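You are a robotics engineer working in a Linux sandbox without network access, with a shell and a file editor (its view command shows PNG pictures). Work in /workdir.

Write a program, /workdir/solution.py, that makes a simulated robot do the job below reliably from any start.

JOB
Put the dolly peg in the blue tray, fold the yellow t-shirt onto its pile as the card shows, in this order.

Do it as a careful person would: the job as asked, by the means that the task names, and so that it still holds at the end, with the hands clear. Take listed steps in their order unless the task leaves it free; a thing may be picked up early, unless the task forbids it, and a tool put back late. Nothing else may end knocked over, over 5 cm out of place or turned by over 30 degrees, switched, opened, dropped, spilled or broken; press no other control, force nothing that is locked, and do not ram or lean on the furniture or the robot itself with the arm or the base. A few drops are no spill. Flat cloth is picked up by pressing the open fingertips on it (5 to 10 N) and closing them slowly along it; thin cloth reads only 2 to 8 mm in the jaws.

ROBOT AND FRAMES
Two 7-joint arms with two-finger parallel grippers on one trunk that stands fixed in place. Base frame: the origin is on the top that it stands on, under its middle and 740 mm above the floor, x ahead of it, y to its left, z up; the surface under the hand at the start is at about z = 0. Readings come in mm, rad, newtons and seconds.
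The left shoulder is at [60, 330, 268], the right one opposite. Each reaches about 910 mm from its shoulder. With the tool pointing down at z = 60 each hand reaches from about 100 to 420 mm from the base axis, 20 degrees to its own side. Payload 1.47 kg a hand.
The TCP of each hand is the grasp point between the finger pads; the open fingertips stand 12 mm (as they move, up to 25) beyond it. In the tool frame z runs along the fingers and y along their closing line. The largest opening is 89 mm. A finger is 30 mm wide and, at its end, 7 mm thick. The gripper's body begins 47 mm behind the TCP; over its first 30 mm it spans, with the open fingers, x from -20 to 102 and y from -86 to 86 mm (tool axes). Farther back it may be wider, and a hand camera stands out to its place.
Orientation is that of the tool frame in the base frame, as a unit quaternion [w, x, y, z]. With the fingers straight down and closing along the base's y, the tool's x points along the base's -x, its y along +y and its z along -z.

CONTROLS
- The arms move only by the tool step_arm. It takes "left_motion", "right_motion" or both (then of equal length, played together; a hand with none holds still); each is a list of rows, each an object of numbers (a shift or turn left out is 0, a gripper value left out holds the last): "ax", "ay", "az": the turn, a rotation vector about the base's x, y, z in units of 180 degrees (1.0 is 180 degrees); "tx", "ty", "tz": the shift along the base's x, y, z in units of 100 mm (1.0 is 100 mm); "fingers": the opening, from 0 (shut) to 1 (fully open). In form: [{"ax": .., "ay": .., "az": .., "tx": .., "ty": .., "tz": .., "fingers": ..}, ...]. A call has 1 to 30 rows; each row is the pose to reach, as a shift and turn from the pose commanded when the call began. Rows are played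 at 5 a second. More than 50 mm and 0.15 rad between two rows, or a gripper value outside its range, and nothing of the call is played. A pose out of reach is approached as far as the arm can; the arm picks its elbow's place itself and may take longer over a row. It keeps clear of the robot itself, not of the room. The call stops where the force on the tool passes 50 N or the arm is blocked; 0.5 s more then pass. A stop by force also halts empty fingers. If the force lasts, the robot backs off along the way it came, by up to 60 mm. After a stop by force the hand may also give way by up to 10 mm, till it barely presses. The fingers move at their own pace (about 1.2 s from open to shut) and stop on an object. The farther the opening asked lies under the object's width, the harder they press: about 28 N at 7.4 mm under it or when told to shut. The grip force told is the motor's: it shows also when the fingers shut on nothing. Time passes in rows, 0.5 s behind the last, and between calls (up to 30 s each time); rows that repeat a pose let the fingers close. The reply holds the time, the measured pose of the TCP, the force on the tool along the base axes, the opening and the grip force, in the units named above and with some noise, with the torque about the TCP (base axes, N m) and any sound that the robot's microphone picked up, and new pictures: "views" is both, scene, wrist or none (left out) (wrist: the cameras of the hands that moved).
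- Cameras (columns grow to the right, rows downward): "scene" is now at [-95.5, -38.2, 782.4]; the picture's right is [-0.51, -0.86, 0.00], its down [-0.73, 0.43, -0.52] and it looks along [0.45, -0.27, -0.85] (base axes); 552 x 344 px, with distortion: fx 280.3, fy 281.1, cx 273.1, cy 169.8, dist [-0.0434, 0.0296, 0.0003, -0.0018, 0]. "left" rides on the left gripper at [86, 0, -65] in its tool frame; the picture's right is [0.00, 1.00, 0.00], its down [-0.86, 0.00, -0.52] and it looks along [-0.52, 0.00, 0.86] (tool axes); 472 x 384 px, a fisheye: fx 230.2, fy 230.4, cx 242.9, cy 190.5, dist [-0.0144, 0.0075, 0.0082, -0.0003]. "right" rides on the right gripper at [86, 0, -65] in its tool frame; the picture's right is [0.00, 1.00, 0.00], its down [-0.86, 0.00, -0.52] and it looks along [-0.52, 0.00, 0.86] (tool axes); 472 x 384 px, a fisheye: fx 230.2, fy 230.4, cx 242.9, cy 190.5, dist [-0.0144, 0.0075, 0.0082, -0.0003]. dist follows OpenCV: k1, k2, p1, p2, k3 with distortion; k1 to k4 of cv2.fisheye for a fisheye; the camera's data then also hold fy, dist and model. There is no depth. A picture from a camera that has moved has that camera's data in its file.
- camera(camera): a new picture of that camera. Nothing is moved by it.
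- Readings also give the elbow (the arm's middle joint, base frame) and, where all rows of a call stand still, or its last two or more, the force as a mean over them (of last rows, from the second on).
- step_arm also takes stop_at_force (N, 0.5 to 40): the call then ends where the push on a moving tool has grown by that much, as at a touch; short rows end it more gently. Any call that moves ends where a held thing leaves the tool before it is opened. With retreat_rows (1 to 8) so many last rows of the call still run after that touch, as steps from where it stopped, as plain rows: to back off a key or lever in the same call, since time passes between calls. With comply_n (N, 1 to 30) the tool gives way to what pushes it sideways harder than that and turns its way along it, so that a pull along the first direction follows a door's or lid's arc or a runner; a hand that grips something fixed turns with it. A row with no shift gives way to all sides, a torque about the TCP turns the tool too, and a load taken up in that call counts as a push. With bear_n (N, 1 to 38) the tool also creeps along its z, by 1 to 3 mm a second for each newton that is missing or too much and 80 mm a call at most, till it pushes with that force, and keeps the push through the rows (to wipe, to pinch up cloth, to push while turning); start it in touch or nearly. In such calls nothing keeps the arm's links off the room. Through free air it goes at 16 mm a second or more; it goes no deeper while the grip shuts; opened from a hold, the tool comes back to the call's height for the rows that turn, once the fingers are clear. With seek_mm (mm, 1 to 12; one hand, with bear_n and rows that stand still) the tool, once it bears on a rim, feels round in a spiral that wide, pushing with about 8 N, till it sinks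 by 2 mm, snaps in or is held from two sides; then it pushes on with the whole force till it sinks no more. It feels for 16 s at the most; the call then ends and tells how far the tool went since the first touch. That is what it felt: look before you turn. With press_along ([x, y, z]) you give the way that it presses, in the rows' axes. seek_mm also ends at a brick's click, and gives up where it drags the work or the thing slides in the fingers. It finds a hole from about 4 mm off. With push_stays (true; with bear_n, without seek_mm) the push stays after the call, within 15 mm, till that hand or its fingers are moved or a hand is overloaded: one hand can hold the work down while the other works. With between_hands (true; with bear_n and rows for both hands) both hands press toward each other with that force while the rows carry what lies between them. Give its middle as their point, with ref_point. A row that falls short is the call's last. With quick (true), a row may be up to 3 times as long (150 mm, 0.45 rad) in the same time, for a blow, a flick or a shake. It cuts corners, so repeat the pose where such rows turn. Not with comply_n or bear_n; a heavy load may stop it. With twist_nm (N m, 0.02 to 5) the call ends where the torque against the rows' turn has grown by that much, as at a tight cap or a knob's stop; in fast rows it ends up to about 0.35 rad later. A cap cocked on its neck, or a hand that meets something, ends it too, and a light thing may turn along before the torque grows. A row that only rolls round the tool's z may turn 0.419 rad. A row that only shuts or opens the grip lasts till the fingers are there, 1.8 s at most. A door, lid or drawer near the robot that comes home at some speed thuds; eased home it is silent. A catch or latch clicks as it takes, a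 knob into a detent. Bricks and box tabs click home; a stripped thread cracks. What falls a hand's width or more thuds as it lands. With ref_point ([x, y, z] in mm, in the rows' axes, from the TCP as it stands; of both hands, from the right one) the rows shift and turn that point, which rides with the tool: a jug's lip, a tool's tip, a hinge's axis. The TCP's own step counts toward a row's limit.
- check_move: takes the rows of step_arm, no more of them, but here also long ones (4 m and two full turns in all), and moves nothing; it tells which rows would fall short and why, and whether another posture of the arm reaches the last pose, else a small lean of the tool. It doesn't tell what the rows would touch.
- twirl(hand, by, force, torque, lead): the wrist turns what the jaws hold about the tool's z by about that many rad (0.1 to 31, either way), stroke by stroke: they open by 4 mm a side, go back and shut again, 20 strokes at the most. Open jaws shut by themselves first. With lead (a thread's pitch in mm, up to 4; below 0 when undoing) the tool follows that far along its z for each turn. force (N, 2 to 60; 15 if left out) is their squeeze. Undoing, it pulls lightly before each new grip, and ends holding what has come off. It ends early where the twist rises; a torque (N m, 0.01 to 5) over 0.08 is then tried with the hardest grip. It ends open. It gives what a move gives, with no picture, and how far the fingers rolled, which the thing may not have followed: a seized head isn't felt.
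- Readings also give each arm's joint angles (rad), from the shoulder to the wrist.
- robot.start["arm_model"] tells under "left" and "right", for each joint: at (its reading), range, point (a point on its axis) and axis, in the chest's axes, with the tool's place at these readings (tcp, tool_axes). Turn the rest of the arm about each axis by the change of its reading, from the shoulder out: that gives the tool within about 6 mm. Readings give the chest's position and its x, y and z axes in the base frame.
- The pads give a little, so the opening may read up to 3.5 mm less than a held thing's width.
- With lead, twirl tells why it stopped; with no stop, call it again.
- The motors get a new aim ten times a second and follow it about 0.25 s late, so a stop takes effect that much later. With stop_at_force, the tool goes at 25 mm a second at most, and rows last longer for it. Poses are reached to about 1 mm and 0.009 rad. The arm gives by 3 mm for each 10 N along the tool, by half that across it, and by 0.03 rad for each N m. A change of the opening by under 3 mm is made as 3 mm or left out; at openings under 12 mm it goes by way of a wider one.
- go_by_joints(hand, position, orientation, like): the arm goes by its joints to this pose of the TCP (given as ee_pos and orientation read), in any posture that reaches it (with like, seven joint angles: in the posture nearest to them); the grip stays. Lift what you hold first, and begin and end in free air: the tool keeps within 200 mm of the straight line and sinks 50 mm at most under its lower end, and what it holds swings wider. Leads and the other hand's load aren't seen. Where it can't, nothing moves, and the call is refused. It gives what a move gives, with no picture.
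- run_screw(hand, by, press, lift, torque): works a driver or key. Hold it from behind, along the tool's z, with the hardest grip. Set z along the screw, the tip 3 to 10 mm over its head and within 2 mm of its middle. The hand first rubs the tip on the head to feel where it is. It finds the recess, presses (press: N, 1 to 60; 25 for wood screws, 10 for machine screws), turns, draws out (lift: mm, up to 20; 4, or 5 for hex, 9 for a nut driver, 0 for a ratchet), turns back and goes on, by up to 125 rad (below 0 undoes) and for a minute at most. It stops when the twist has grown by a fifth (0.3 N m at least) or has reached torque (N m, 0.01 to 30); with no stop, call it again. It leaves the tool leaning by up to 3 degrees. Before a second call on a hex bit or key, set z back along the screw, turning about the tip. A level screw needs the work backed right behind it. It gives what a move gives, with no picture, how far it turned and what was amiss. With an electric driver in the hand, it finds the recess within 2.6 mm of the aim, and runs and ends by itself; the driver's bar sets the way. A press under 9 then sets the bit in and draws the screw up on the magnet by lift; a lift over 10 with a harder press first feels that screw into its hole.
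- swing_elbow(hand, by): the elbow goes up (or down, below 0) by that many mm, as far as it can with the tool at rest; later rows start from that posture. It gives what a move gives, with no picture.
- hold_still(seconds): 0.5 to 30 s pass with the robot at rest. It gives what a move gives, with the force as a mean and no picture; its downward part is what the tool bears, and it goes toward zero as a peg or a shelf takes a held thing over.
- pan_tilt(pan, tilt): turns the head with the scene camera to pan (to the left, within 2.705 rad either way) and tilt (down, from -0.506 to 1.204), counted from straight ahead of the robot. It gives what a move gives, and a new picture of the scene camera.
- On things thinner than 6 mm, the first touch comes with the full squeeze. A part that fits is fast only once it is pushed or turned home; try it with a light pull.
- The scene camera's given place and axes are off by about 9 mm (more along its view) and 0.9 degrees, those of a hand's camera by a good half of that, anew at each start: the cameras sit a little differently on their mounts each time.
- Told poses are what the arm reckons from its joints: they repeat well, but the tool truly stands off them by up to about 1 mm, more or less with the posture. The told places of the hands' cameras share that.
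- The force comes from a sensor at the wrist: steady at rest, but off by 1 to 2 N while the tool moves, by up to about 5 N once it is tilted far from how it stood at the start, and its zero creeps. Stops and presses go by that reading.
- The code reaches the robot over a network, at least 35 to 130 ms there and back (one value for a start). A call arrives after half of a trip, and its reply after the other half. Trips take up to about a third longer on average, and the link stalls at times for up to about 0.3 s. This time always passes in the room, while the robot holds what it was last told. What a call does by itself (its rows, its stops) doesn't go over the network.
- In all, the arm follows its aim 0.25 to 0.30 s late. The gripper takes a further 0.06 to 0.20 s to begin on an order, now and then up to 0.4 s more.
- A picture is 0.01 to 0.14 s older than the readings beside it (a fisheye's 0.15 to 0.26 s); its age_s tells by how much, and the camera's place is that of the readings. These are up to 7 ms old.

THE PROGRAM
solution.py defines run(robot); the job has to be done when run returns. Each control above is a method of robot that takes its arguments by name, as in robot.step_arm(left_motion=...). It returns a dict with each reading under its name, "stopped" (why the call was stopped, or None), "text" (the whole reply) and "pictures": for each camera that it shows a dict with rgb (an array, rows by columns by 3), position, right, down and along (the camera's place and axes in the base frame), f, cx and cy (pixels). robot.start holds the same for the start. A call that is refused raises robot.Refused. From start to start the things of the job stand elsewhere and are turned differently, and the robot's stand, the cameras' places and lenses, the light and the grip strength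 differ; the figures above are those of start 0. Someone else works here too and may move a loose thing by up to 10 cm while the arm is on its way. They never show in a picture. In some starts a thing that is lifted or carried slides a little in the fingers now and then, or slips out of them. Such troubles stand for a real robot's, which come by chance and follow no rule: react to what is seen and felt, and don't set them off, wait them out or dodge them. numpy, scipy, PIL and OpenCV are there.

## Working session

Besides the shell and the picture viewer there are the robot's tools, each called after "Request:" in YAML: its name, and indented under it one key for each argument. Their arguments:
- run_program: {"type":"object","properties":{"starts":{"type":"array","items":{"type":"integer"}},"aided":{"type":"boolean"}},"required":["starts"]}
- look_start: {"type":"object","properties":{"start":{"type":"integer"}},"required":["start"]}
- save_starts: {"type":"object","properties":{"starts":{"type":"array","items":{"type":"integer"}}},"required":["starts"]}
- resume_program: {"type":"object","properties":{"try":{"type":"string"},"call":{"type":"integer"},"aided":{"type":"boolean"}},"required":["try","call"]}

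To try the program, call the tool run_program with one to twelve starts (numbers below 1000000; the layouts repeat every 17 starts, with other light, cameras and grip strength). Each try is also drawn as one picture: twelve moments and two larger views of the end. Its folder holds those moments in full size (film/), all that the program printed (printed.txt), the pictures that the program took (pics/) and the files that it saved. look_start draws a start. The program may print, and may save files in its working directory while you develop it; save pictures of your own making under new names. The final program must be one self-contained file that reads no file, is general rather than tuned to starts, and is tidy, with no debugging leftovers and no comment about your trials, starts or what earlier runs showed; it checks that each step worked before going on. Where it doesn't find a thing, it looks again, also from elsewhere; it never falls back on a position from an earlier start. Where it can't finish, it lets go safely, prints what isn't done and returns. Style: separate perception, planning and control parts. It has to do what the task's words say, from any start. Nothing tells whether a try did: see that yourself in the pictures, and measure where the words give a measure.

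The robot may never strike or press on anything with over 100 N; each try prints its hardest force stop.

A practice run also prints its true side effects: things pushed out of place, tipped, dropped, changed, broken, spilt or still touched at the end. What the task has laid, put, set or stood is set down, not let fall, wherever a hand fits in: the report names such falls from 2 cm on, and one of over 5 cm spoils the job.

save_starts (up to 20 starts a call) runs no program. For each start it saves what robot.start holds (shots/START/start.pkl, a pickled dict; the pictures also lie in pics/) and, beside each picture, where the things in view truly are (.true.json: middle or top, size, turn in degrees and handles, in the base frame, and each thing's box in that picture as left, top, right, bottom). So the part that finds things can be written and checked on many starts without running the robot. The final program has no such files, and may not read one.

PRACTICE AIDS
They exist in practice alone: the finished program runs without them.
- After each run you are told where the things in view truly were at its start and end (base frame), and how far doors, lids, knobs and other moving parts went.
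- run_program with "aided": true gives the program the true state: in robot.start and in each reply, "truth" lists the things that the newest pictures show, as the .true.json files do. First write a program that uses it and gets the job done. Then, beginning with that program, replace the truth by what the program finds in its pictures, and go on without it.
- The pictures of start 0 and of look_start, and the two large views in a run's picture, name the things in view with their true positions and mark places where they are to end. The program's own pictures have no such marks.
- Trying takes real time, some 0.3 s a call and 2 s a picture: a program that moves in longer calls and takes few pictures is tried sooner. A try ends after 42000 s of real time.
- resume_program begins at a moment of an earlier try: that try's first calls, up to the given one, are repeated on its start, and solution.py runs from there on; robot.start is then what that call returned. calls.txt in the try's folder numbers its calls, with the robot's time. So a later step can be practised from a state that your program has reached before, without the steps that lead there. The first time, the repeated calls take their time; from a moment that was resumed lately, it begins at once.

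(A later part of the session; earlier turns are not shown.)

```bash
cd /workdir; cat src/a_head.py src/c_plan.py
```

```text
"""Put the dolly peg in the blue tray, then fold the yellow t-shirt onto its pile.

All places are in the bench frame (mm): x runs along the bench from the tray toward the pile,
y toward the bench's free edge, z up from its top. Angles are in degrees about z.
"""
import math
from contextlib import suppress
from dataclasses import dataclass, replace

import cv2
import numpy as np
from scipy.interpolate import CubicHermiteSpline
from scipy.ndimage import gaussian_filter1d
from scipy.optimize import least_squares
from scipy.spatial import cKDTree
from scipy.spatial.transform import Rotation

BENCH = Rotation.from_euler('z', -45, degrees=True)   # turns bench axes into base axes
UP = np.array([0.0, 0.0, 1.0])
HANDS = ('left', 'right')


class Trouble(Exception):
    """A step could not be done."""


class NotSeen(Trouble):
    """A thing could not be made out in a picture."""


class Stopped(Trouble):
    """The robot ended a move early."""


class Declined(Stopped):
    """The robot refused a move or broke it off."""


class Missed(Trouble):
    """The cloth was not where the hands went for it."""


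def heading(angle):
    return np.array([math.cos(math.radians(angle)), math.sin(math.radians(angle)), 0.0])


def bearing(vector):
    return math.degrees(math.atan2(vector[1], vector[0]))


def nearest_turn(angle, near, period=360):
    """The angle, plus whole periods, that is closest to `near`."""
    return near + (angle - near + period / 2) % period - period / 2


def to_bench(vector):
    return BENCH.inv().apply(np.asarray(vector, float))


def tool_frame(reading, hand):
    """Place and rotation of a hand's TCP in the bench frame."""
    w, x, y, z = reading[hand + '_orientation']
    return to_bench(reading[hand + '_ee_pos']), BENCH.inv() * Rotation.from_quat([x, y, z, w])


@dataclass(frozen=True)
class Frame:
    """Axes on the bench top: `along` at the given angle, `across` to the left of it."""
    origin: np.ndarray
    angle: float

    @property
    def along(self):
        return heading(self.angle)

    @property
    def across(self):
        return heading(self.angle + 90)

    def point(self, along, across=0.0, z=0.0):
        return self.origin * [1, 1, 0] + along * self.along + across * self.across + z * UP

    def local(self, points):
        """(along, across) coordinates of bench points."""
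        offset = np.asarray(points)[..., :2] - self.origin[:2]
        return np.stack([offset @ self.along[:2], offset @ self.across[:2]], -1)


@dataclass(frozen=True)
class Box:
    """A rectangular thing. Its frame stands in the middle of one short edge and points along it."""
    frame: Frame
    length: float
    width: float
    top: float = 0.0

    @classmethod
    def around(cls, middle, angle, length, width, top):
        return cls(Frame(middle - length / 2 * heading(angle), angle), length, width, top)

    @property
    def middle(self):
        return self.frame.point(self.length / 2)

    @property
    def corners(self):
        return np.array([self.frame.point(along * self.length, across * self.width)
                         for along, across in ((0, -0.5), (1, -0.5), (1, 0.5), (0, 0.5))])

    def distance(self, points):
        """How far bench points lie outside the rectangle (below 0: inside)."""
        excess = np.abs(self.frame.local(points) - [self.length / 2, 0]) - [self.length / 2, self.width / 2]
        return np.linalg.norm(np.maximum(excess, 0), axis=-1) + np.minimum(excess.max(-1), 0)


@dataclass(frozen=True)
class Folded(Box):
    """The shirt folded to a rectangle. Its frame points to the collar end."""
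    flank: float = 0.0    # the offset of its outermost layer on the left, halfway along
    bulge: float = 0.0    # how much wider it is there than at its rear end, as when its halves lie askew


@dataclass(frozen=True)
class Shirt:
    """The spread shirt. Its frame stands in the middle of the hem and points to the collar."""
    frame: Frame
    length: float
    span: float          # from one sleeve's tip to the other
    shoulder: float      # how far from the hem the shoulder lies, at the line where the side is folded


@dataclass(frozen=True)
class HalfFolded:
    """The shirt with one side folded in. Its frame stands at the hem end of that fold and runs along it."""
    frame: Frame
    length: float
    hem_corner: np.ndarray
    sleeve_tip: np.ndarray


# ================================================================ planning

LEVEL = np.zeros(3)
LEFT_REACH = 805       # how far from its shoulder the left hand can lay cloth down
FLIP_STATION = 565     # the farthest place along the bench where both hands can lay the packet
ROLL_MARGIN = 17       # the wrist can't roll its camera to within this angle of the arm's base
ELBOW_ROOM = 16        # the left hand leans by this angle to keep clear of the right one
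LEAST_SPREAD = 63      # the hands keep at least this far off the middle between them
HEM_SLACK = -15        # how far outside the fold line the side's fold is aimed, at the hem
SLEEVE_SLACK = 16      # and at the sleeve, which is drawn on as the fingers slide off it
SLEEVE_TUCK = 22       # the sleeve is laid this far toward the hem, which tucks the shoulder in
HEM_DRIFT = 6          # the carried hem drifts to the right by this much
STACK_GATHER = 31      # how much of the packet's side is pinched to carry it, if its halves lie flush
STACK_LEAN = 15        # the hand leans back by this angle as it lays the packet on the pile


@dataclass(frozen=True)
class Pose:
    """A hand's pose. The hand's camera sits on the side opposite to `yaw`; the jaws close across it."""
    tip: np.ndarray             # the fingertips' lowest point
    yaw: float
    lean: np.ndarray = None     # where the fingers point off the vertical, as a vector in degrees
    gap: float = None           # opening of the jaws; None keeps it
    brink: np.ndarray = None    # for a pinch astride a thick edge: the way from the cloth to the bare bench
    anchored: bool = False      # in such a pinch the inner fingertip stays in place, so that no layer is dragged

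    def __post_init__(self):
        object.__setattr__(self, 'tip', np.array(self.tip, float))
        object.__setattr__(self, 'lean', LEVEL if self.lean is None else self.lean)

    def moved(self, shift, **changes):
        return replace(self, tip=self.tip + shift, **changes)


@dataclass
class Stroke:
    """One handling of the cloth. For each hand: where it pinches, the legs of its way, and how it lets go."""
    grips: dict
    legs: list
    release: dict
    thickness: dict = None      # the least opening that shows all layers to be held
    inward: np.ndarray = None   # which way a pinch is shifted to take more cloth
    back: np.ndarray = None     # which way the hand's way must then be shifted, if at all


def view_of(place, yaw, height):
    """A pose from which the hand's camera sees a place in the clear part of its picture."""
    return Pose(place * [1, 1, 0] + (55 - 0.35 * height) * heading(yaw) + height * UP, yaw)


def far_view_of(place, shoulder, aside=0.0):
    """A pose from which the hand's camera looks straight down on a far place."""
    outward = bearing(place - shoulder)
    return Pose(Frame(place, outward).point(-45, aside, 270), outward + 180, 28 * heading(outward))


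def edge_grip(edge, outward, gather, yaw):
    """One finger just outside the cloth's edge, the other `gather` mm inside it."""
    gap = gather + 6
    return Pose(edge * [1, 1, 0] + outward * (6 - gap / 2) + UP, yaw, gap=gap)


def corner_pose(frame, half, shoulders, hand, ahead, height, forward=0.0):
    """A hand that holds an edge `half` off its middle, clear of the other hand, with its camera on the outside."""
    half = max(half, LEAST_SPREAD)
    if hand == 'left':
        tip = frame.point(ahead, half, height)
        yaw = min(frame.angle + 270, bearing(tip - shoulders[hand]) + 360 - ROLL_MARGIN)
        return Pose(tip, yaw, forward * frame.along - ELBOW_ROOM * frame.across)
    tip = frame.point(ahead, -half, height)
    return Pose(tip, max(frame.angle + 85, bearing(tip - shoulders[hand]) + ROLL_MARGIN), forward * frame.along)


def sweep_off(pose, forward, gap, length, lead=4):
    """Opens a little and slides on, so that the pinched edge drops flat behind the fingers."""
    steps = ((0.25 * lead, 0), (0.5 * lead, 0), (lead, 0), (max(0.35 * length, lead + 4), 0), (0.7 * length, 0),
             (length, 2), (length + 3, 25), (0.5 * length, 80))
    return [pose.moved(forward * ahead + UP * up, gap=gap) for ahead, up in steps]


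def plan_workspace(tray):
    """Where the shirt is folded: the middle of its hem, clear of the tray and within reach of both hands."""
    frame = Frame(np.array([300.0, 176.0, 0.0]), -15)
    return Frame(frame.origin + [max(0.0, frame.local(tray.corners)[:, 0].max() + 46), 0, 0], frame.angle)


def plan_turn_over(shirt, goal, half):
    """Lifts the shirt by one fold line and lays it face down on `goal`, which also brings that side in."""
    frame, inset = shirt.frame, 20
    span = shirt.shoulder - 24 - inset
    grips = {'left': Pose(frame.point(inset, half + 20, 3), frame.angle + 270, frame.along, gap=50),
             'right': Pose(frame.point(shirt.shoulder - 18, half - 3, 4), frame.angle + 360, 8 * frame.along, gap=30)}

    def both(left, angle, extra=0.0, tilt=0.0):
        right = left + span * heading(angle) - extra * heading(angle + 90)
        return Pose(left, angle + 270), Pose(right, angle + 360, tilt * heading(angle + 90))

    start, end = grips['left'].tip, goal.point(inset, 22 - half)
    peeled = start - 110 * frame.across - 35 * frame.along + 196 * UP
    hanging = end + 380 * goal.across + 335 * UP
    swung = (peeled + hanging) / 2 * [1, 1, 0] + 30 * goal.across + 340 * UP
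    turn = [both(peeled, frame.angle + 10), both(swung, (frame.angle + 10 + goal.angle) / 2), both(hanging, goal.angle - 2)]
    lay = [both(end + ahead * goal.across + height * UP, goal.angle, extra, tilt)
           for ahead, height, extra, tilt in ((280, 205, 0, 0), (110, 75, 8, 0), (30, 28, 14, 4), (0, 10, 16, 5))]
    legs = [dict(zip(HANDS, map(list, zip(*leg)))) for leg in (turn, lay)]
    left, right = lay[-1]
    release = {'left': sweep_off(left, LEVEL, 30, 45), 'right': sweep_off(right, -goal.across, 30, 15)}
    return Stroke(grips, legs, release, {'left': 3.1, 'right': 2.5}, frame.along)


def plan_side(shirt, width, span):
    """Folds the far side over, by its hem corner and its sleeve tip, to leave a strip of this width.

    A creased sleeve is drawn out on the way, so its length is taken from the spread shirt's span.
    """
    frame = shirt.frame
    corner, tip = shirt.hem_corner + 15 * frame.along, shirt.sleeve_tip - 5 * frame.along
    creased = max(0.0, (span + width) / 2 - 8 - frame.local(tip)[1])
    grips, arcs = {}, {}
    for hand, edge, gather, slack, tuck, height, tilt in (('left', corner, 16, HEM_SLACK, 0, 16, 20),
                                                          ('right', tip, 20, SLEEVE_SLACK - creased / 2, SLEEVE_TUCK, 22, 12)):
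        radius = frame.local(edge)[1] - width - slack
        if radius < 20:    # this end is already folded in
            continue
        grips[hand] = edge_grip(edge, frame.across, gather, frame.angle + 180)
        arcs[hand] = [grips[hand].moved(-frame.across * radius * (1 - math.cos(part * math.pi)) - frame.along * tuck * part
                                        + UP * (0.75 * radius * math.sin(part * math.pi) + height * part),
                                        lean=tilt * part * frame.across, gap=None)
                      for part in (0.3, 0.5, 0.7, 0.86, 1.0)]
    if not grips:
        raise Missed('no side is left to fold in')
    release = {hand: sweep_off(arc[-1], -frame.across, 16, 45) for hand, arc in arcs.items()}
    return Stroke(grips, [arcs], release, dict.fromkeys(HANDS, 1.2), -frame.across, frame.across)


def plan_hem_lift(strip, shoulders):
    """Raises the hem by its corners and draws the strip back till its collar end is within reach of both hands.

    Also gives the station along the strip at which the collar end then lies.
    """
    frame, half = strip.frame, strip.width / 2 - 16
    grips = {hand: replace(corner_pose(frame, half - 2, shoulders, hand, 15, 1), gap=42) for hand in HANDS}
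    grips['left'] = replace(grips['left'], brink=-frame.along)
    back = max(0.0, np.linalg.norm((frame.point(strip.length, strip.width / 2) - shoulders['left'])[:2]) - LEFT_REACH)
    leg = {hand: [corner_pose(frame, half, shoulders, hand, *place) for place in ((35 - back / 2, 80), (64 - back, 100))]
           for hand in HANDS}
    return Stroke(grips, [leg], {}, dict.fromkeys(HANDS, 2.3), frame.along), strip.length - max(0.0, back - 12)


def plan_hem_lay(strip, shoulders, collar, length):
    """Lays the raised hem toward the collar end, now at the station `collar`, to leave a packet of this length."""
    frame, half = strip.frame, strip.width / 2 - 16
    end = collar - (2 * length - strip.length + 65)

    def pose(hand, short, height):
        part = max(1 - short / 175, 0)
        tilt = -22 * part if hand == 'right' else 0
        return corner_pose(frame, half, shoulders, hand, end - short, height, tilt).moved(HEM_DRIFT * part * frame.across)

    leg = {hand: [pose(hand, *place) for place in ((200, 84), (140, 74), (80, 58), (34, 47), (0, 43))] for hand in HANDS}
    return Stroke({}, [leg], {hand: sweep_off(path[-1], frame.along, 18, 36) for hand, path in leg.items()})


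def plan_flip_goal(packet, pile):
    """Where the packet is laid collar side up: within reach of both hands, with one side toward the pile."""
    last = nearest_turn(pile.frame.angle + 90, 0)
    first = float(np.clip(last, -30, -20))
    middle = pile.middle + (FLIP_STATION - pile.middle[0]) * np.array([1, math.tan(math.radians((first + last) / 2)), 0])
    middle[1] = np.clip(middle[1], 140, 200)
    return Box.around(middle, first + 270, packet.length, packet.width, packet.top)


def plan_flip(packet, goal, shoulders):
    """Lifts the packet by the corners of its folded edge, turns it as it hangs and lays it down on its other face."""
    frame, last = packet.frame, Frame(goal.frame.origin, goal.frame.angle - 180)
    gap, hanging = 51, packet.length - 18

    def both(way):
        return {hand: [corner_pose(axes, packet.width / 2 - 22, shoulders, hand, *place) for axes, *place in way]
                for hand in HANDS}

    grips = {hand: replace(path[0], gap=gap) for hand, path in both([(frame, gap / 2 - 6, 6, 4)]).items()}
    run_up = hanging + 85
    midway = Frame((frame.point(90) + last.point(-run_up)) / 2, (frame.angle + last.angle) / 2)
    lift = both([(frame, 45, 90), (frame, 75, 165), (frame, 90, hanging + 12)])
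    turn = both([(midway, 0, hanging + 15), (last, -run_up, hanging + 12)])
    lay = both([(last, -short, height, -tilt) for short, height, tilt in
                ((run_up - 45, hanging - 35, 0), (160, 115, 4.5), (90, 62, 10.5), (45, 32, 15), (20, 22, 15))])
    release = {hand: sweep_off(path[-1], last.along, 34, 36, 10) for hand, path in lay.items()}
    return Stroke(grips, [lift, turn, lay], release, dict.fromkeys(HANDS, 3.0), frame.along)


def plan_stack_goal(packet, pile, lean_in):
    """Where the packet is aimed: a hand that must lean to reach the pile lays it down shifted and turned by that lean."""
    frame = pile.frame
    lean = lean_in(Pose(frame.point(pile.length / 2, 55, pile.top + 20), frame.angle, -STACK_LEAN * frame.across))
    along, across = lean @ frame.along, lean @ frame.across
    middle = frame.point(pile.length / 2 - 5 - 0.55 * along, -0.3 * across)
    return Box.around(middle, frame.angle - 3 - 0.42 * along - 0.1 * across, packet.length, packet.width, pile.top)


def plan_stack(packet, goal):
    """Takes the packet by the middle of one side, trails it along the bench and draws it steeply up onto the pile.

    It follows the hand like a trailer, so the way is planned for a point behind the hand.
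    """
    first, last = (nearest_turn(box.frame.angle + 90, 0) for box in (packet, goal))
    station, behind = 0.525 * packet.length, 60
    gather = STACK_GATHER + float(np.clip(0.8 * (packet.bulge - 14), 0, 10))
    grip = edge_grip(packet.frame.point(station, packet.flank), heading(first), gather, first + 270)
    grip = grip.moved(4 * UP, brink=heading(first), anchored=True)
    near = Frame(goal.frame.point(station, -packet.width / 2), last)
    hanging, reach = packet.width - gather / 2 - 36, packet.width - gather + 3

    def pose(tip, angle, lean=10):
        return Pose(tip, angle + 270, -lean * heading(angle))

    ends = [grip.tip * [1, 1, 0] - behind * heading(first), near.point(-5 - behind)]
    span = np.linalg.norm(ends[1] - ends[0])
    axle = CubicHermiteSpline([0, 1], ends, [span * heading(first), span * heading(last)])
    trail = []
    for part, height in ((0.1, 55), (0.3, 85), (0.5, 93), (0.75, (85 + hanging) / 2), (1, hanging)):
        angle = bearing(axle(part, 1))
        trail.append(pose(axle(part) + behind * heading(angle) + height * UP, angle))
    climb = [pose(near.point(ahead, 0, goal.top + height), last) for ahead, height in ((45, hanging - 32), (100, hanging - 57))]
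    lay = [pose(near.point(ahead, 0, goal.top + height), last, STACK_LEAN) for ahead, height in ((reach - 22, 52), (reach, 20))]
    legs = [{'right': leg} for leg in (trail, climb, lay)]
    release = {'right': sweep_off(lay[-1], near.along, 36, 37, 12)}
    return Stroke({'right': grip}, legs, release, {'right': 5.6}, -heading(first), -near.along)
```

```bash
cd /workdir; cat src/e_job.py
```

```text
# ================================================================ the job

PARKED = Pose((200, 480, 250), 180)
BENCH_MIDDLE = np.array([475.0, 95.0, 0.0])
MOVED = 35        # cloth that has shifted by this much since it was looked at has been moved
EDGE_SLACK = 25   # how far the folded shirt may end off the pile's edges
OVERVIEWS = [view_of(BENCH_MIDDLE + [aside, 12, 0], 270, height) for aside, height in ((0, 320), (200, 280), (-200, 280))]


class Job:
    def __init__(self, robot):
        self.rig = Rig(robot)
        self.shoulders = {hand: arm.shoulder for hand, arm in self.rig.arms.items()}
        self.mount = np.zeros(6)
        self.tray = self.pile = self.spread = self.last_picture = None
        self.undone = ['putting the dolly peg in the blue tray', 'folding the yellow t-shirt onto its pile']

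    @property
    def fold_line(self):
        """How far from its middle the shirt is folded."""
        return self.pile.width / 2 + 2

    def picture(self):
        self.last_picture = Picture(self.rig.photograph(), self.mount)
        return self.last_picture

    def look(self, pose):
        self.rig.travel('right', pose)
        if self.rig.width('right') < FULL_GAP - 5:
            self.rig.set_gaps({'right': FULL_GAP})
        return self.picture()

    def search(self, finder, poses):
        """Looks from one pose after another till the finder has what it wants."""
        for pose in poses:
            try:
                return finder(self.look(pose))
            except NotSeen as failure:
                last = failure
        raise last

    def search_around(self, finder, place, yaw, height):
        return self.search(finder, [view_of(place, yaw, height), view_of(place, yaw - 20, height + 70),
                                    view_of(place, 180, height + 70)])

    def calibrate(self):
        self.rig.travel('left', PARKED)
        middle = self.search(lambda picture: centre_of(spread_outline(TopView(picture, CLOTH_TOP))), OVERVIEWS)
        pictures = [self.look(view_of(middle + [aside, out, 0], yaw, height))
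                    for aside, out, yaw, height in ((0, 0, 270, 330), (0, 20, 190, 220), (0, 60, 110, 300), (200, 20, 270, 280))]
        self.mount = fit_mount(pictures)

    # ---------------------------------------------------------------- the peg

    def pick_peg(self, peg):
        rig = self.rig
        for _ in range(4):
            grip = Pose(peg.middle + UP * (peg.top - 13), nearest_turn(peg.frame.angle, 240, 180))
            before, peg = peg, find_peg(self.look(grip.moved(120 * UP)), peg.top - 8)
            if np.linalg.norm(peg.middle - before.middle) < 12:
                break
        grip = Pose(peg.middle + UP * (peg.top - 13), nearest_turn(peg.frame.angle, grip.yaw, 180), gap=49)
        rig.move({'right': [grip.moved(70 * UP), grip.moved(40 * UP), grip.moved(15 * UP), grip]}, step=20)
        rig.set_gaps({'right': 0})
        rig.move({'right': [grip.moved(42 * UP, gap=None)]})
        return self.holds_peg()

    def holds_peg(self):
        return 9 < self.rig.width('right') < 22

    def place_peg(self, tray):
        rig = self.rig
        for _ in range(3):
            yaw = nearest_turn(tray.frame.angle, 265, 180)
            low = Pose(tray.middle + 50 * UP, yaw)
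            rig.move({'right': [low, low.moved(20 * heading(yaw) + 60 * UP)]})
            if not self.holds_peg():
                return
            before, tray = tray, find_tray(self.picture())
            if np.linalg.norm(tray.middle - before.middle) < 15:
                break
        place = Pose(tray.middle + 9 * UP, nearest_turn(tray.frame.angle, yaw, 180))
        rig.move({'right': [place.moved(45 * UP), place.moved(26 * UP)]}, step=20)
        if not self.holds_peg():
            return
        rig.lower(['right'], 26)
        rig.set_gaps({'right': 40})
        rig.move({'right': [place.moved(80 * UP)]})

    def peg_is_stowed(self):
        picture = self.look(view_of(self.tray.middle, 270, 170))
        self.tray = find_tray(picture)
        return self.tray.distance(find_peg(picture, 12).corners).max() < 3

    def stow_peg(self):
        for _ in range(5):
            self.tray = self.search(find_tray, OVERVIEWS)
            with suppress(NotSeen, Stopped):
                peg = self.search(find_peg, OVERVIEWS)
                if self.tray.distance(peg.middle) < 40 and self.peg_is_stowed():
                    return
                if self.pick_peg(peg):
                    self.place_peg(self.tray)
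                    if self.peg_is_stowed():
                        return
            self.rig.let_go()
        raise Trouble('the peg is not in the tray')

    # ---------------------------------------------------------------- looking at the shirt

    def measure_pile(self, near, asides):
        pictures = [self.look(far_view_of(near, self.shoulders['right'], aside)) for aside in asides]
        top = height_of(pictures, [find_printed(picture, 45, near)[1] for picture in pictures], 45)
        return replace(find_printed(pictures[-1], top - 3, near)[0], top=top + 5)

    def see_pile(self, near=None):
        """Measures the pile where it was last seen; if it isn't there, searches the bench for it."""
        if near is not None:
            with suppress(NotSeen):
                return self.measure_pile(near, (130, 0))
        near = self.search(lambda picture: find_printed(picture, 35, near)[0], OVERVIEWS[1:] + OVERVIEWS[:1]).middle
        with suppress(NotSeen):
            return self.measure_pile(near, (130, 0))
        return self.measure_pile(near, (90, -30))

    def see_spread(self, _=None):
        return self.search(lambda picture: find_shirt(picture, self.fold_line), OVERVIEWS)

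    def see_half_folded(self, strip):
        return self.search_around(lambda picture: find_half_folded(picture, strip, self.pile),
                                  strip.frame.point(strip.length / 2, 75), strip.frame.angle + 270, 290)

    def see_strip(self, strip):
        return self.search_around(lambda picture: find_folded(picture, strip, self.pile),
                                  strip.middle, strip.frame.angle + 270, 250)

    def see_packet(self, packet):
        return self.search_around(lambda picture: find_folded(picture, packet, self.pile),
                                  packet.middle, packet.frame.angle + 270, 170)

    def see_flipped(self, packet):
        self.pile = self.see_pile(self.pile.middle)
        return self.search_around(lambda picture: find_folded(picture, packet, self.pile, collar_up=True),
                                  packet.middle, packet.frame.angle, 170)

    def see_stacked(self, pile):
        stacked = self.see_pile(pile.middle)
        if stacked.top < pile.top + 10:
            raise NotSeen('the shirt is not on the pile')
        return stacked

    # ---------------------------------------------------------------- handling the shirt

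    def take(self, stroke):
        """Pinches the cloth, again and deeper where too little is held. Tells how much deeper, for each hand."""
        rig, planned_from = self.rig, self.last_picture
        for hand in ('right', 'left'):
            if hand in stroke.grips:
                rig.travel(hand, stroke.grips[hand].moved(110 * UP))
        if 'right' in stroke.grips and cloth_shift(planned_from, self.picture(), stroke.grips['right'].tip) > MOVED:
            raise Missed('the shirt has been moved')
        grips, weak = dict(stroke.grips), list(stroke.grips)
        for attempt in range(3):
            if attempt:
                rig.move({hand: [grip.moved(4 * UP, gap=None)] for hand, grip in grips.items()})
                rig.set_gaps({hand: grips[hand].gap for hand in weak})
                grips.update({hand: grips[hand].moved(4 * stroke.inward, gap=grips[hand].gap + 10) for hand in weak})
            rig.pinch({hand: grips[hand] for hand in weak})
            rig.move({hand: [grip.moved(24 * UP, gap=None)] for hand, grip in grips.items()})
            weak = [hand for hand in grips if rig.width(hand) < stroke.thickness[hand]]
            if not weak:
                break
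        if min(map(rig.width, grips)) < 1:
            raise Missed('the cloth could not be pinched')
        return {hand: grip.gap - stroke.grips[hand].gap for hand, grip in grips.items()}

    def perform(self, stroke):
        deeper = self.take(stroke) if stroke.grips else {}
        for leg in (*stroke.legs, stroke.release):
            if stroke.back is not None:
                leg = {hand: [pose.moved(deeper[hand] * stroke.back) for pose in path] for hand, path in leg.items()}
            self.rig.move(leg)
        if 'left' in stroke.release:
            self.rig.travel('left', PARKED)

    def turn_over(self, shirt):
        self.spread = shirt
        goal = plan_workspace(self.tray)
        self.perform(plan_turn_over(shirt, goal, self.fold_line))
        return Box(goal, shirt.length, 2 * self.fold_line, 6)

    def fold_side(self, shirt):
        width = 2 * self.fold_line
        self.perform(plan_side(shirt, width, self.spread.span))
        return Box(Frame(shirt.frame.point(0, width / 2 + 6), shirt.frame.angle), shirt.length, width, 6)

    def fold_hem(self, strip):
        lift, collar = plan_hem_lift(strip, self.shoulders)
        length = self.pile.length + 1
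        self.perform(lift)
        self.perform(plan_hem_lay(strip, self.shoulders, collar, length))
        return Box(Frame(strip.frame.point(collar - length), strip.frame.angle), length, strip.width + 12, 14)

    def flip(self, packet):
        goal = plan_flip_goal(packet, self.pile)
        self.perform(plan_flip(packet, goal, self.shoulders))
        return goal

    def stack(self, packet):
        self.perform(plan_stack(packet, plan_stack_goal(packet, self.pile, self.rig.arms['right'].lean)))
        return self.pile

    def fold_shirt(self):
        """Does the steps in turn. A look after each one tells whether it has worked; one that left no trace is repeated."""
        steps = (self.turn_over, self.fold_side, self.fold_hem, self.flip, self.stack)
        looks = (self.see_spread, self.see_half_folded, self.see_strip, self.see_packet, self.see_flipped, self.see_stacked)
        self.pile = self.see_pile()
        shirt, expected = self.see_spread(), None
        for step, look_before, look_after in zip(steps, looks, looks[1:]):
            for tries_left in (2, 1, 0):
                try:
                    goal = step(shirt)
                    shirt, expected = look_after(goal), goal
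                    break
                except Trouble:
                    if not tries_left:
                        raise
                    self.rig.let_go()
                    self.rig.travel('left', PARKED)
                    shirt = look_before(expected)
        offset = np.abs(self.pile.frame.local(shirt.corners) - self.pile.frame.local(self.pile.corners)).max()
        if offset > EDGE_SLACK:
            raise Trouble(f'it lies on the pile, but with a corner {offset:.0f} mm off')

    def run(self):
        self.calibrate()
        for part in (self.stow_peg, self.fold_shirt):
            part()
            self.undone.pop(0)


def run(robot):
    job = Job(robot)
    try:
        job.run()
    except (Trouble, robot.Refused) as trouble:
        print(f'Not done: {" and ".join(job.undone)} ({trouble}).')
        with suppress(Trouble, robot.Refused):
            job.rig.let_go()
```

```bash
cd /workdir; cat src/b_percept.py
```

```text
# ================================================================ perception

MAP_ORIGIN = np.array([-50.0, -250.0])    # the top views cover the bench at 1 mm to a pixel
MAP_SIZE = (1250, 700)
MOUNT_ERROR = np.array([5, 5, 5, 0.01, 0.01, 0.01])    # how far a camera may sit off its told place (mm, rad)
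CLOTH_TOP = 2.0
SIZE_SLACK = 50    # a shirt that is this far off the size it should have has not taken its fold


def disc(radius):
    return cv2.getStructuringElement(cv2.MORPH_ELLIPSE, (2 * radius + 1,) * 2)


def grown(mask, by):
    return cv2.dilate(mask.astype(np.uint8), disc(by)) > 0


def opened(mask, by):
    return cv2.morphologyEx(mask.astype(np.uint8), cv2.MORPH_OPEN, disc(by)) > 0


def closed(mask, by):
    return cv2.morphologyEx(mask.astype(np.uint8), cv2.MORPH_CLOSE, disc(by)) > 0


def area(outline):
    return cv2.contourArea(outline.astype(np.float32))


def centre_of(outline):
    moments = cv2.moments(outline.astype(np.float32))
    return np.array([moments['m10'], moments['m01'], 0]) / moments['m00']


def normals_of(outline):
    tangents = np.roll(outline, -4, 0) - np.roll(outline, 4, 0)
    return tangents[:, ::-1] * [-1, 1] / (np.linalg.norm(tangents, axis=1, keepdims=True) + 1e-9)


class Picture:
    """A picture of a hand's fisheye camera; `mount` corrects the camera's told place and axes."""

    def __init__(self, shot, mount):
        self.shot = shot
        told = to_bench([shot['right'], shot['down'], shot['along']])
        self.position = to_bench(shot['position']) + mount[:3] @ told
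        self.axes = Rotation.from_rotvec(mount[3:]).as_matrix() @ told

    def rays(self, points, z):
        """Directions, in the camera's axes, to these points at the height z."""
        return (np.insert(points[..., :2], 2, z, axis=-1) - self.position) @ self.axes.T

    def ground(self, rays, z):
        """Where rays meet the height z."""
        ways = rays @ self.axes
        return self.position[:2] + ways[..., :2] * (z - self.position[2]) / ways[..., 2:]

    def colours(self, points, z):
        """Colours of the points at the height z; black where they are out of view."""
        rays, shot = self.rays(points, z), self.shot
        off_axis = np.hypot(rays[..., 0], rays[..., 1]) + 1e-9
        angle = np.arctan2(off_axis, rays[..., 2])
        scale = angle * np.polyval([*shot['dist'][::-1], 1], angle ** 2) / off_axis
        columns = np.where(angle < 1.02, shot['f'] * rays[..., 0] * scale + shot['cx'], -9)
        rows = shot['fy'] * rays[..., 1] * scale + shot['cy']
        smooth = cv2.GaussianBlur(shot['rgb'].astype(np.float32), (0, 0), 0.6)
        return cv2.remap(smooth, columns.astype(np.float32), rows.astype(np.float32), cv2.INTER_LINEAR)


class TopView:
    """A picture laid out on the plane at the height z, and sorted by colour."""

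    def __init__(self, picture, z):
        self.picture, self.z = picture, z
        grid = np.stack(np.meshgrid(*map(np.arange, MAP_SIZE)), -1) + MAP_ORIGIN
        colours = picture.colours(grid, z) + 1
        red, green, blue = colours.transpose(2, 0, 1)
        teal = (green > 1.12 * red) & (blue > 0.85 * green) & (blue < 1.1 * green) & (green > 50)
        if teal.sum() < 3000:
            raise NotSeen('the bench is not in view')
        bench = np.median(colours[teal], axis=0)
        red, green, blue = (colours / bench).transpose(2, 0, 1)
        self.lit = colours.max(-1) > 0.42 * bench[1]
        self.yellowness = (green - blue) / (green + blue) * self.lit
        self.warmth = (red - green) / (red + green) * self.lit
        self.bench = self.lit & (np.abs(self.yellowness) < 0.07) & (np.abs(self.warmth) < 0.06)
        self.cool = blue > 0.85 * red
        self.yellow = opened((self.yellowness > 0.3) & (self.warmth > 0.1), 3)
        self.cloth = grown(self.yellow, 5) & (self.yellowness > 0.16)

    @staticmethod
    def outlines(mask, least):
        """Outlines of the mask's patches with at least this area, the largest first."""
        contours = cv2.findContours(mask.astype(np.uint8), cv2.RETR_EXTERNAL, cv2.CHAIN_APPROX_NONE)[0]
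        return [gaussian_filter1d(contour[:, 0] + MAP_ORIGIN, 1.5, axis=0, mode='wrap')
                for contour in sorted(contours, key=cv2.contourArea, reverse=True) if cv2.contourArea(contour) >= least]

    @staticmethod
    def region(outline):
        mask = np.zeros(MAP_SIZE[::-1], np.uint8)
        return cv2.fillPoly(mask, [np.rint(outline[:, :2] - MAP_ORIGIN).astype(np.int32)], 1) > 0

    @staticmethod
    def at(mask, points):
        cells = np.clip(np.rint(points[..., :2] - MAP_ORIGIN).astype(int), 0, np.array(MAP_SIZE) - 1)
        return mask[cells[..., 1], cells[..., 0]]

    def hull(self, points):
        """The convex outline round these points."""
        return self.outlines(self.region(cv2.convexHull(points[:, :2].astype(np.float32))[:, 0]), 0)[0]

    def hidden_by(self, box):
        """The part of the view that a box covers."""
        lid = self.picture.ground(self.picture.rays(box.corners, box.top), self.z)
        return grown(self.region(self.hull(np.vstack([lid, box.corners[:, :2]]))), 8)

    def cloth_near(self, place, least, pile=None):
        """Outline of the piece of yellow cloth that is nearest to a place."""
        mask = self.cloth if pile is None else opened(self.cloth & ~self.hidden_by(pile), 3)
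        pieces = self.outlines(mask, least)
        if not pieces:
            raise NotSeen('no yellow cloth is in view')
        return min(pieces, key=lambda piece: np.linalg.norm((centre_of(piece) - place)[:2]))

    def free_edges(self, outline):
        """Which of an outline's points border on something that is seen, so that they are true edges."""
        return self.at(self.lit, outline + 9 * normals_of(outline))

    def whole(self, outline, name):
        if self.free_edges(outline).mean() < 0.95:
            raise NotSeen(f'the {name} is partly hidden')
        return outline

    def print_in(self, outline, least=800):
        """Middle of the print on a piece of cloth, or None if it shows none."""
        inside = ~grown(~self.region(outline), 6)
        rows, columns = np.nonzero(opened(inside & self.lit & ~self.bench & (self.yellowness < 0.12), 4))
        return np.array([*(MAP_ORIGIN + [columns.mean(), rows.mean()]), 0]) if len(rows) > least else None


def fit_mount(pictures):
    """The camera's mounting error that brings several pictures of the spread shirt into line."""
    rays = []
    for picture in pictures:
        view = TopView(picture, CLOTH_TOP)
        outline = spread_outline(view)
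        rays.append(picture.rays(outline[view.at(view.bench, outline + 9 * normals_of(outline))], CLOTH_TOP))

    def misfit(scaled):
        first, *others = [Picture(picture.shot, scaled * MOUNT_ERROR).ground(seen, CLOTH_TOP)
                          for picture, seen in zip(pictures, rays)]
        points = np.vstack(others)[::3]
        nearest = cKDTree(first).query(points)[1]
        gaps = np.sum((points - first[nearest]) * normals_of(first)[nearest], axis=1)
        return np.r_[np.arcsinh(gaps) / 3, scaled]

    return least_squares(misfit, np.zeros(6), max_nfev=40).x * MOUNT_ERROR


def height_of(pictures, points, z):
    """The true height of a spot that two pictures show at these points of the plane z."""
    gaps = [np.subtract(*[picture.ground(picture.rays(point, z), level) for picture, point in zip(pictures, points)])
            for level in (z, z + 1)]
    slope = gaps[1] - gaps[0]
    return z - gaps[0] @ slope / (slope @ slope)


def fit_edge(along, across):
    """Offset and slope of the straight line through most of these points."""
    if len(along) < 25:
        raise NotSeen('an edge of the cloth is missing')
    return least_squares(lambda line: line[0] + line[1] * along - across, [np.median(across), 0], loss='soft_l1').x


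def side_line(frame, outline, side, start, end):
    """The outline's left (1) or right (-1) edge between two stations, as offset and slope in the frame."""
    along, across = frame.local(outline).T
    chosen = (along > start) & (along < end) & (side * normals_of(outline) @ frame.across[:2] > 0.7)
    return fit_edge(along[chosen], across[chosen])


def end_station(frame, outline, side, low, high):
    """Where the outline's front (1) or rear (-1) end lies, between two offsets across the frame."""
    along, across = frame.local(outline).T
    chosen = (across > low) & (across < high) & (side * normals_of(outline) @ frame.along[:2] > 0.5)
    if chosen.sum() < 5:
        raise NotSeen('an end of the cloth is missing')
    return float(np.median(along[chosen]))


def flanks(across):
    """The right and the left edge of a part of an outline, from its points' offsets."""
    right, left = across[across < 0], across[across > 0]
    if min(len(right), len(left)) < 5:
        raise NotSeen('a side of the cloth is missing')
    return np.percentile(right, 30), np.percentile(left, 70)


def fit_box(outline, angle, top=0.0, straight=(0.1, 0.85)):
    """The rectangle that fits an outline which points roughly at this angle; its sides are straight in the given part."""
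    frame = Frame(centre_of(outline), angle)
    for _ in range(3):
        along = frame.local(outline)[:, 0]
        stations = along.min() + np.ptp(along) * np.array(straight)
        left, right = (side_line(frame, outline, side, *stations) for side in (1, -1))
        width = left[0] - right[0] + (left[1] - right[1]) * stations.mean()
        frame = Frame(frame.point(0, (left[0] + right[0]) / 2), frame.angle + math.degrees((left[1] + right[1]) / 2))
    rear = end_station(frame, outline, -1, -0.4 * width, 0.4 * width)
    return Box(Frame(frame.point(rear), frame.angle), frame.local(outline)[:, 0].max() - rear, width, top)


def enclosing_box(outline, top):
    (x, y), sides, angle = cv2.minAreaRect(outline.astype(np.float32))
    angle += 90 * (sides[1] > sides[0])
    return Box.around(np.array([x, y, 0]), angle, max(sides), min(sides), top)


def find_tray(picture):
    view = TopView(picture, 22)
    for outline in view.outlines(opened(closed((view.yellowness < -0.11) & (view.warmth < 0.03), 4), 5), 7000):
        tray = enclosing_box(outline, 30)
        if 120 < tray.length < 200 and 80 < tray.width < 140:
            return tray
    raise NotSeen('the blue tray is not in view')


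def find_peg(picture, z=8.0):
    """The patch of bare wood that has the shape of a dolly peg and lies on the bench, in the tray or on cloth."""
    view = TopView(picture, z)
    dyed = view.yellowness > (0.82 * np.median(view.yellowness[view.yellow]) if view.yellow.sum() > 5000 else 0.36)
    pegs = []
    for outline in view.outlines(opened(closed((view.warmth > 0.12) & ~opened(dyed, 3), 2), 3), 700):
        around = outline + 10 * normals_of(outline)
        peg = enclosing_box(outline, z + 8 + 4 * (view.at(view.cloth, around).mean() > 0.3))
        if (85 < peg.length < 115 and 9 < peg.width < 34 and area(outline) > 0.6 * peg.length * peg.width
                and np.median(view.warmth[view.region(outline)]) > 0.19 and view.at(view.cool | view.cloth, around).mean() > 0.8):
            pegs.append(peg)
    if not pegs:
        raise NotSeen('the dolly peg is not in view')
    return min(pegs, key=lambda peg: abs(peg.length - 100) + abs(peg.width - 16))


def spread_outline(view):
    pieces = view.outlines(view.cloth, 30000)
    if not pieces:
        raise NotSeen('the spread shirt is not in view')
    return pieces[0]


def find_shirt(picture, fold_line):
    """The spread shirt, face up."""
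    view = TopView(picture, CLOTH_TOP)
    outline = view.whole(spread_outline(view), 'shirt')
    mark = view.print_in(outline)
    if mark is None:
        raise NotSeen('the shirt shows no print')
    body = fit_box(outline, bearing(mark - centre_of(outline)), straight=(0.05, 0.5))
    shoulder = end_station(body.frame, outline, 1, fold_line, fold_line + 24)
    return Shirt(body.frame, body.length, np.ptp(body.frame.local(outline)[:, 1]), shoulder)


def find_printed(picture, z, near=None):
    """A folded shirt that lies collar side up at the height z, and the middle of its print."""
    view = TopView(picture, z)
    hulls = [hull for hull in map(view.hull, view.outlines(view.cloth, 15000)) if area(hull) < 70000]
    pieces = [(piece, mark) for piece, mark in zip(hulls, map(view.print_in, hulls)) if mark is not None]
    if not pieces:
        raise NotSeen('the pile is not in view')
    piece, mark = pieces[0] if near is None else min(pieces, key=lambda found: np.linalg.norm(found[1] - near))
    return fit_box(piece, bearing(centre_of(piece) - mark), z), mark


def find_half_folded(picture, expected, pile):
    """The shirt, face down with one side folded in, where it lies about as the box `expected`."""
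    view = TopView(picture, CLOTH_TOP + 2)
    outline = view.whole(view.cloth_near(expected.middle, 50000, pile), 'shirt')
    offset, slope = side_line(expected.frame, outline, -1, 40, expected.length - 70)
    frame = Frame(expected.frame.point(0, offset), expected.frame.angle + math.degrees(slope))
    along, across = frame.local(outline).T
    hem = end_station(frame, outline, -1, 20, expected.width)
    if view.print_in(outline, 2500) is not None or abs(along.max() - hem - expected.length) > SIZE_SLACK:
        raise NotSeen('the shirt does not lie flat and face down')
    offset, slope = side_line(frame, outline, 1, hem + 15, hem + 120)
    far = offset + slope * hem
    far_hem = end_station(frame, outline, -1, far - 50, far - 10)
    if abs(far_hem - hem) > SIZE_SLACK:
        raise NotSeen('the hem does not lie straight')
    tip = frame.point(along[np.argmax(across)], across.max())
    return HalfFolded(Frame(frame.point(hem), frame.angle), expected.length, frame.point(far_hem, far), tip)


def find_folded(picture, expected, pile, collar_up=False):
    """The shirt, folded to a rectangle that lies about as the box `expected`."""
    view = TopView(picture, expected.top)
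    outline = view.whole(view.cloth_near(expected.middle, 20000, pile), 'shirt')
    hull = view.hull(outline)
    box = fit_box(hull if expected.length < 300 else outline, expected.frame.angle, expected.top)
    along, across = box.frame.local(outline).T
    if max(abs(box.length - expected.length), abs(np.ptp(across) - expected.width)) > SIZE_SLACK:
        raise NotSeen('the shirt is not folded to the size it should have')
    if (view.print_in(hull, 2500) is not None) != collar_up:
        raise NotSeen('the shirt shows the wrong side')
    middle, rear = flanks(across[np.abs(along - 0.55 * box.length) < 35]), flanks(across[np.abs(along - 24) < 12])
    return Folded(box.frame, box.length, box.width, box.top, middle[1], np.ptp(middle) - np.ptp(rear))


def cloth_shift(before, after, place):
    """How far, at least, the cloth's edges near a place have moved between two pictures."""
    first, second = TopView(before, place[2]), TopView(after, place[2])
    near = first.region(np.array([place + 120 * heading(angle) for angle in range(0, 360, 20)]))
    swapped = near & (first.cloth & second.bench | first.bench & second.cloth)
    return 2 * float(cv2.distanceTransform(swapped.astype(np.uint8), cv2.DIST_L2, 3).max())
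```

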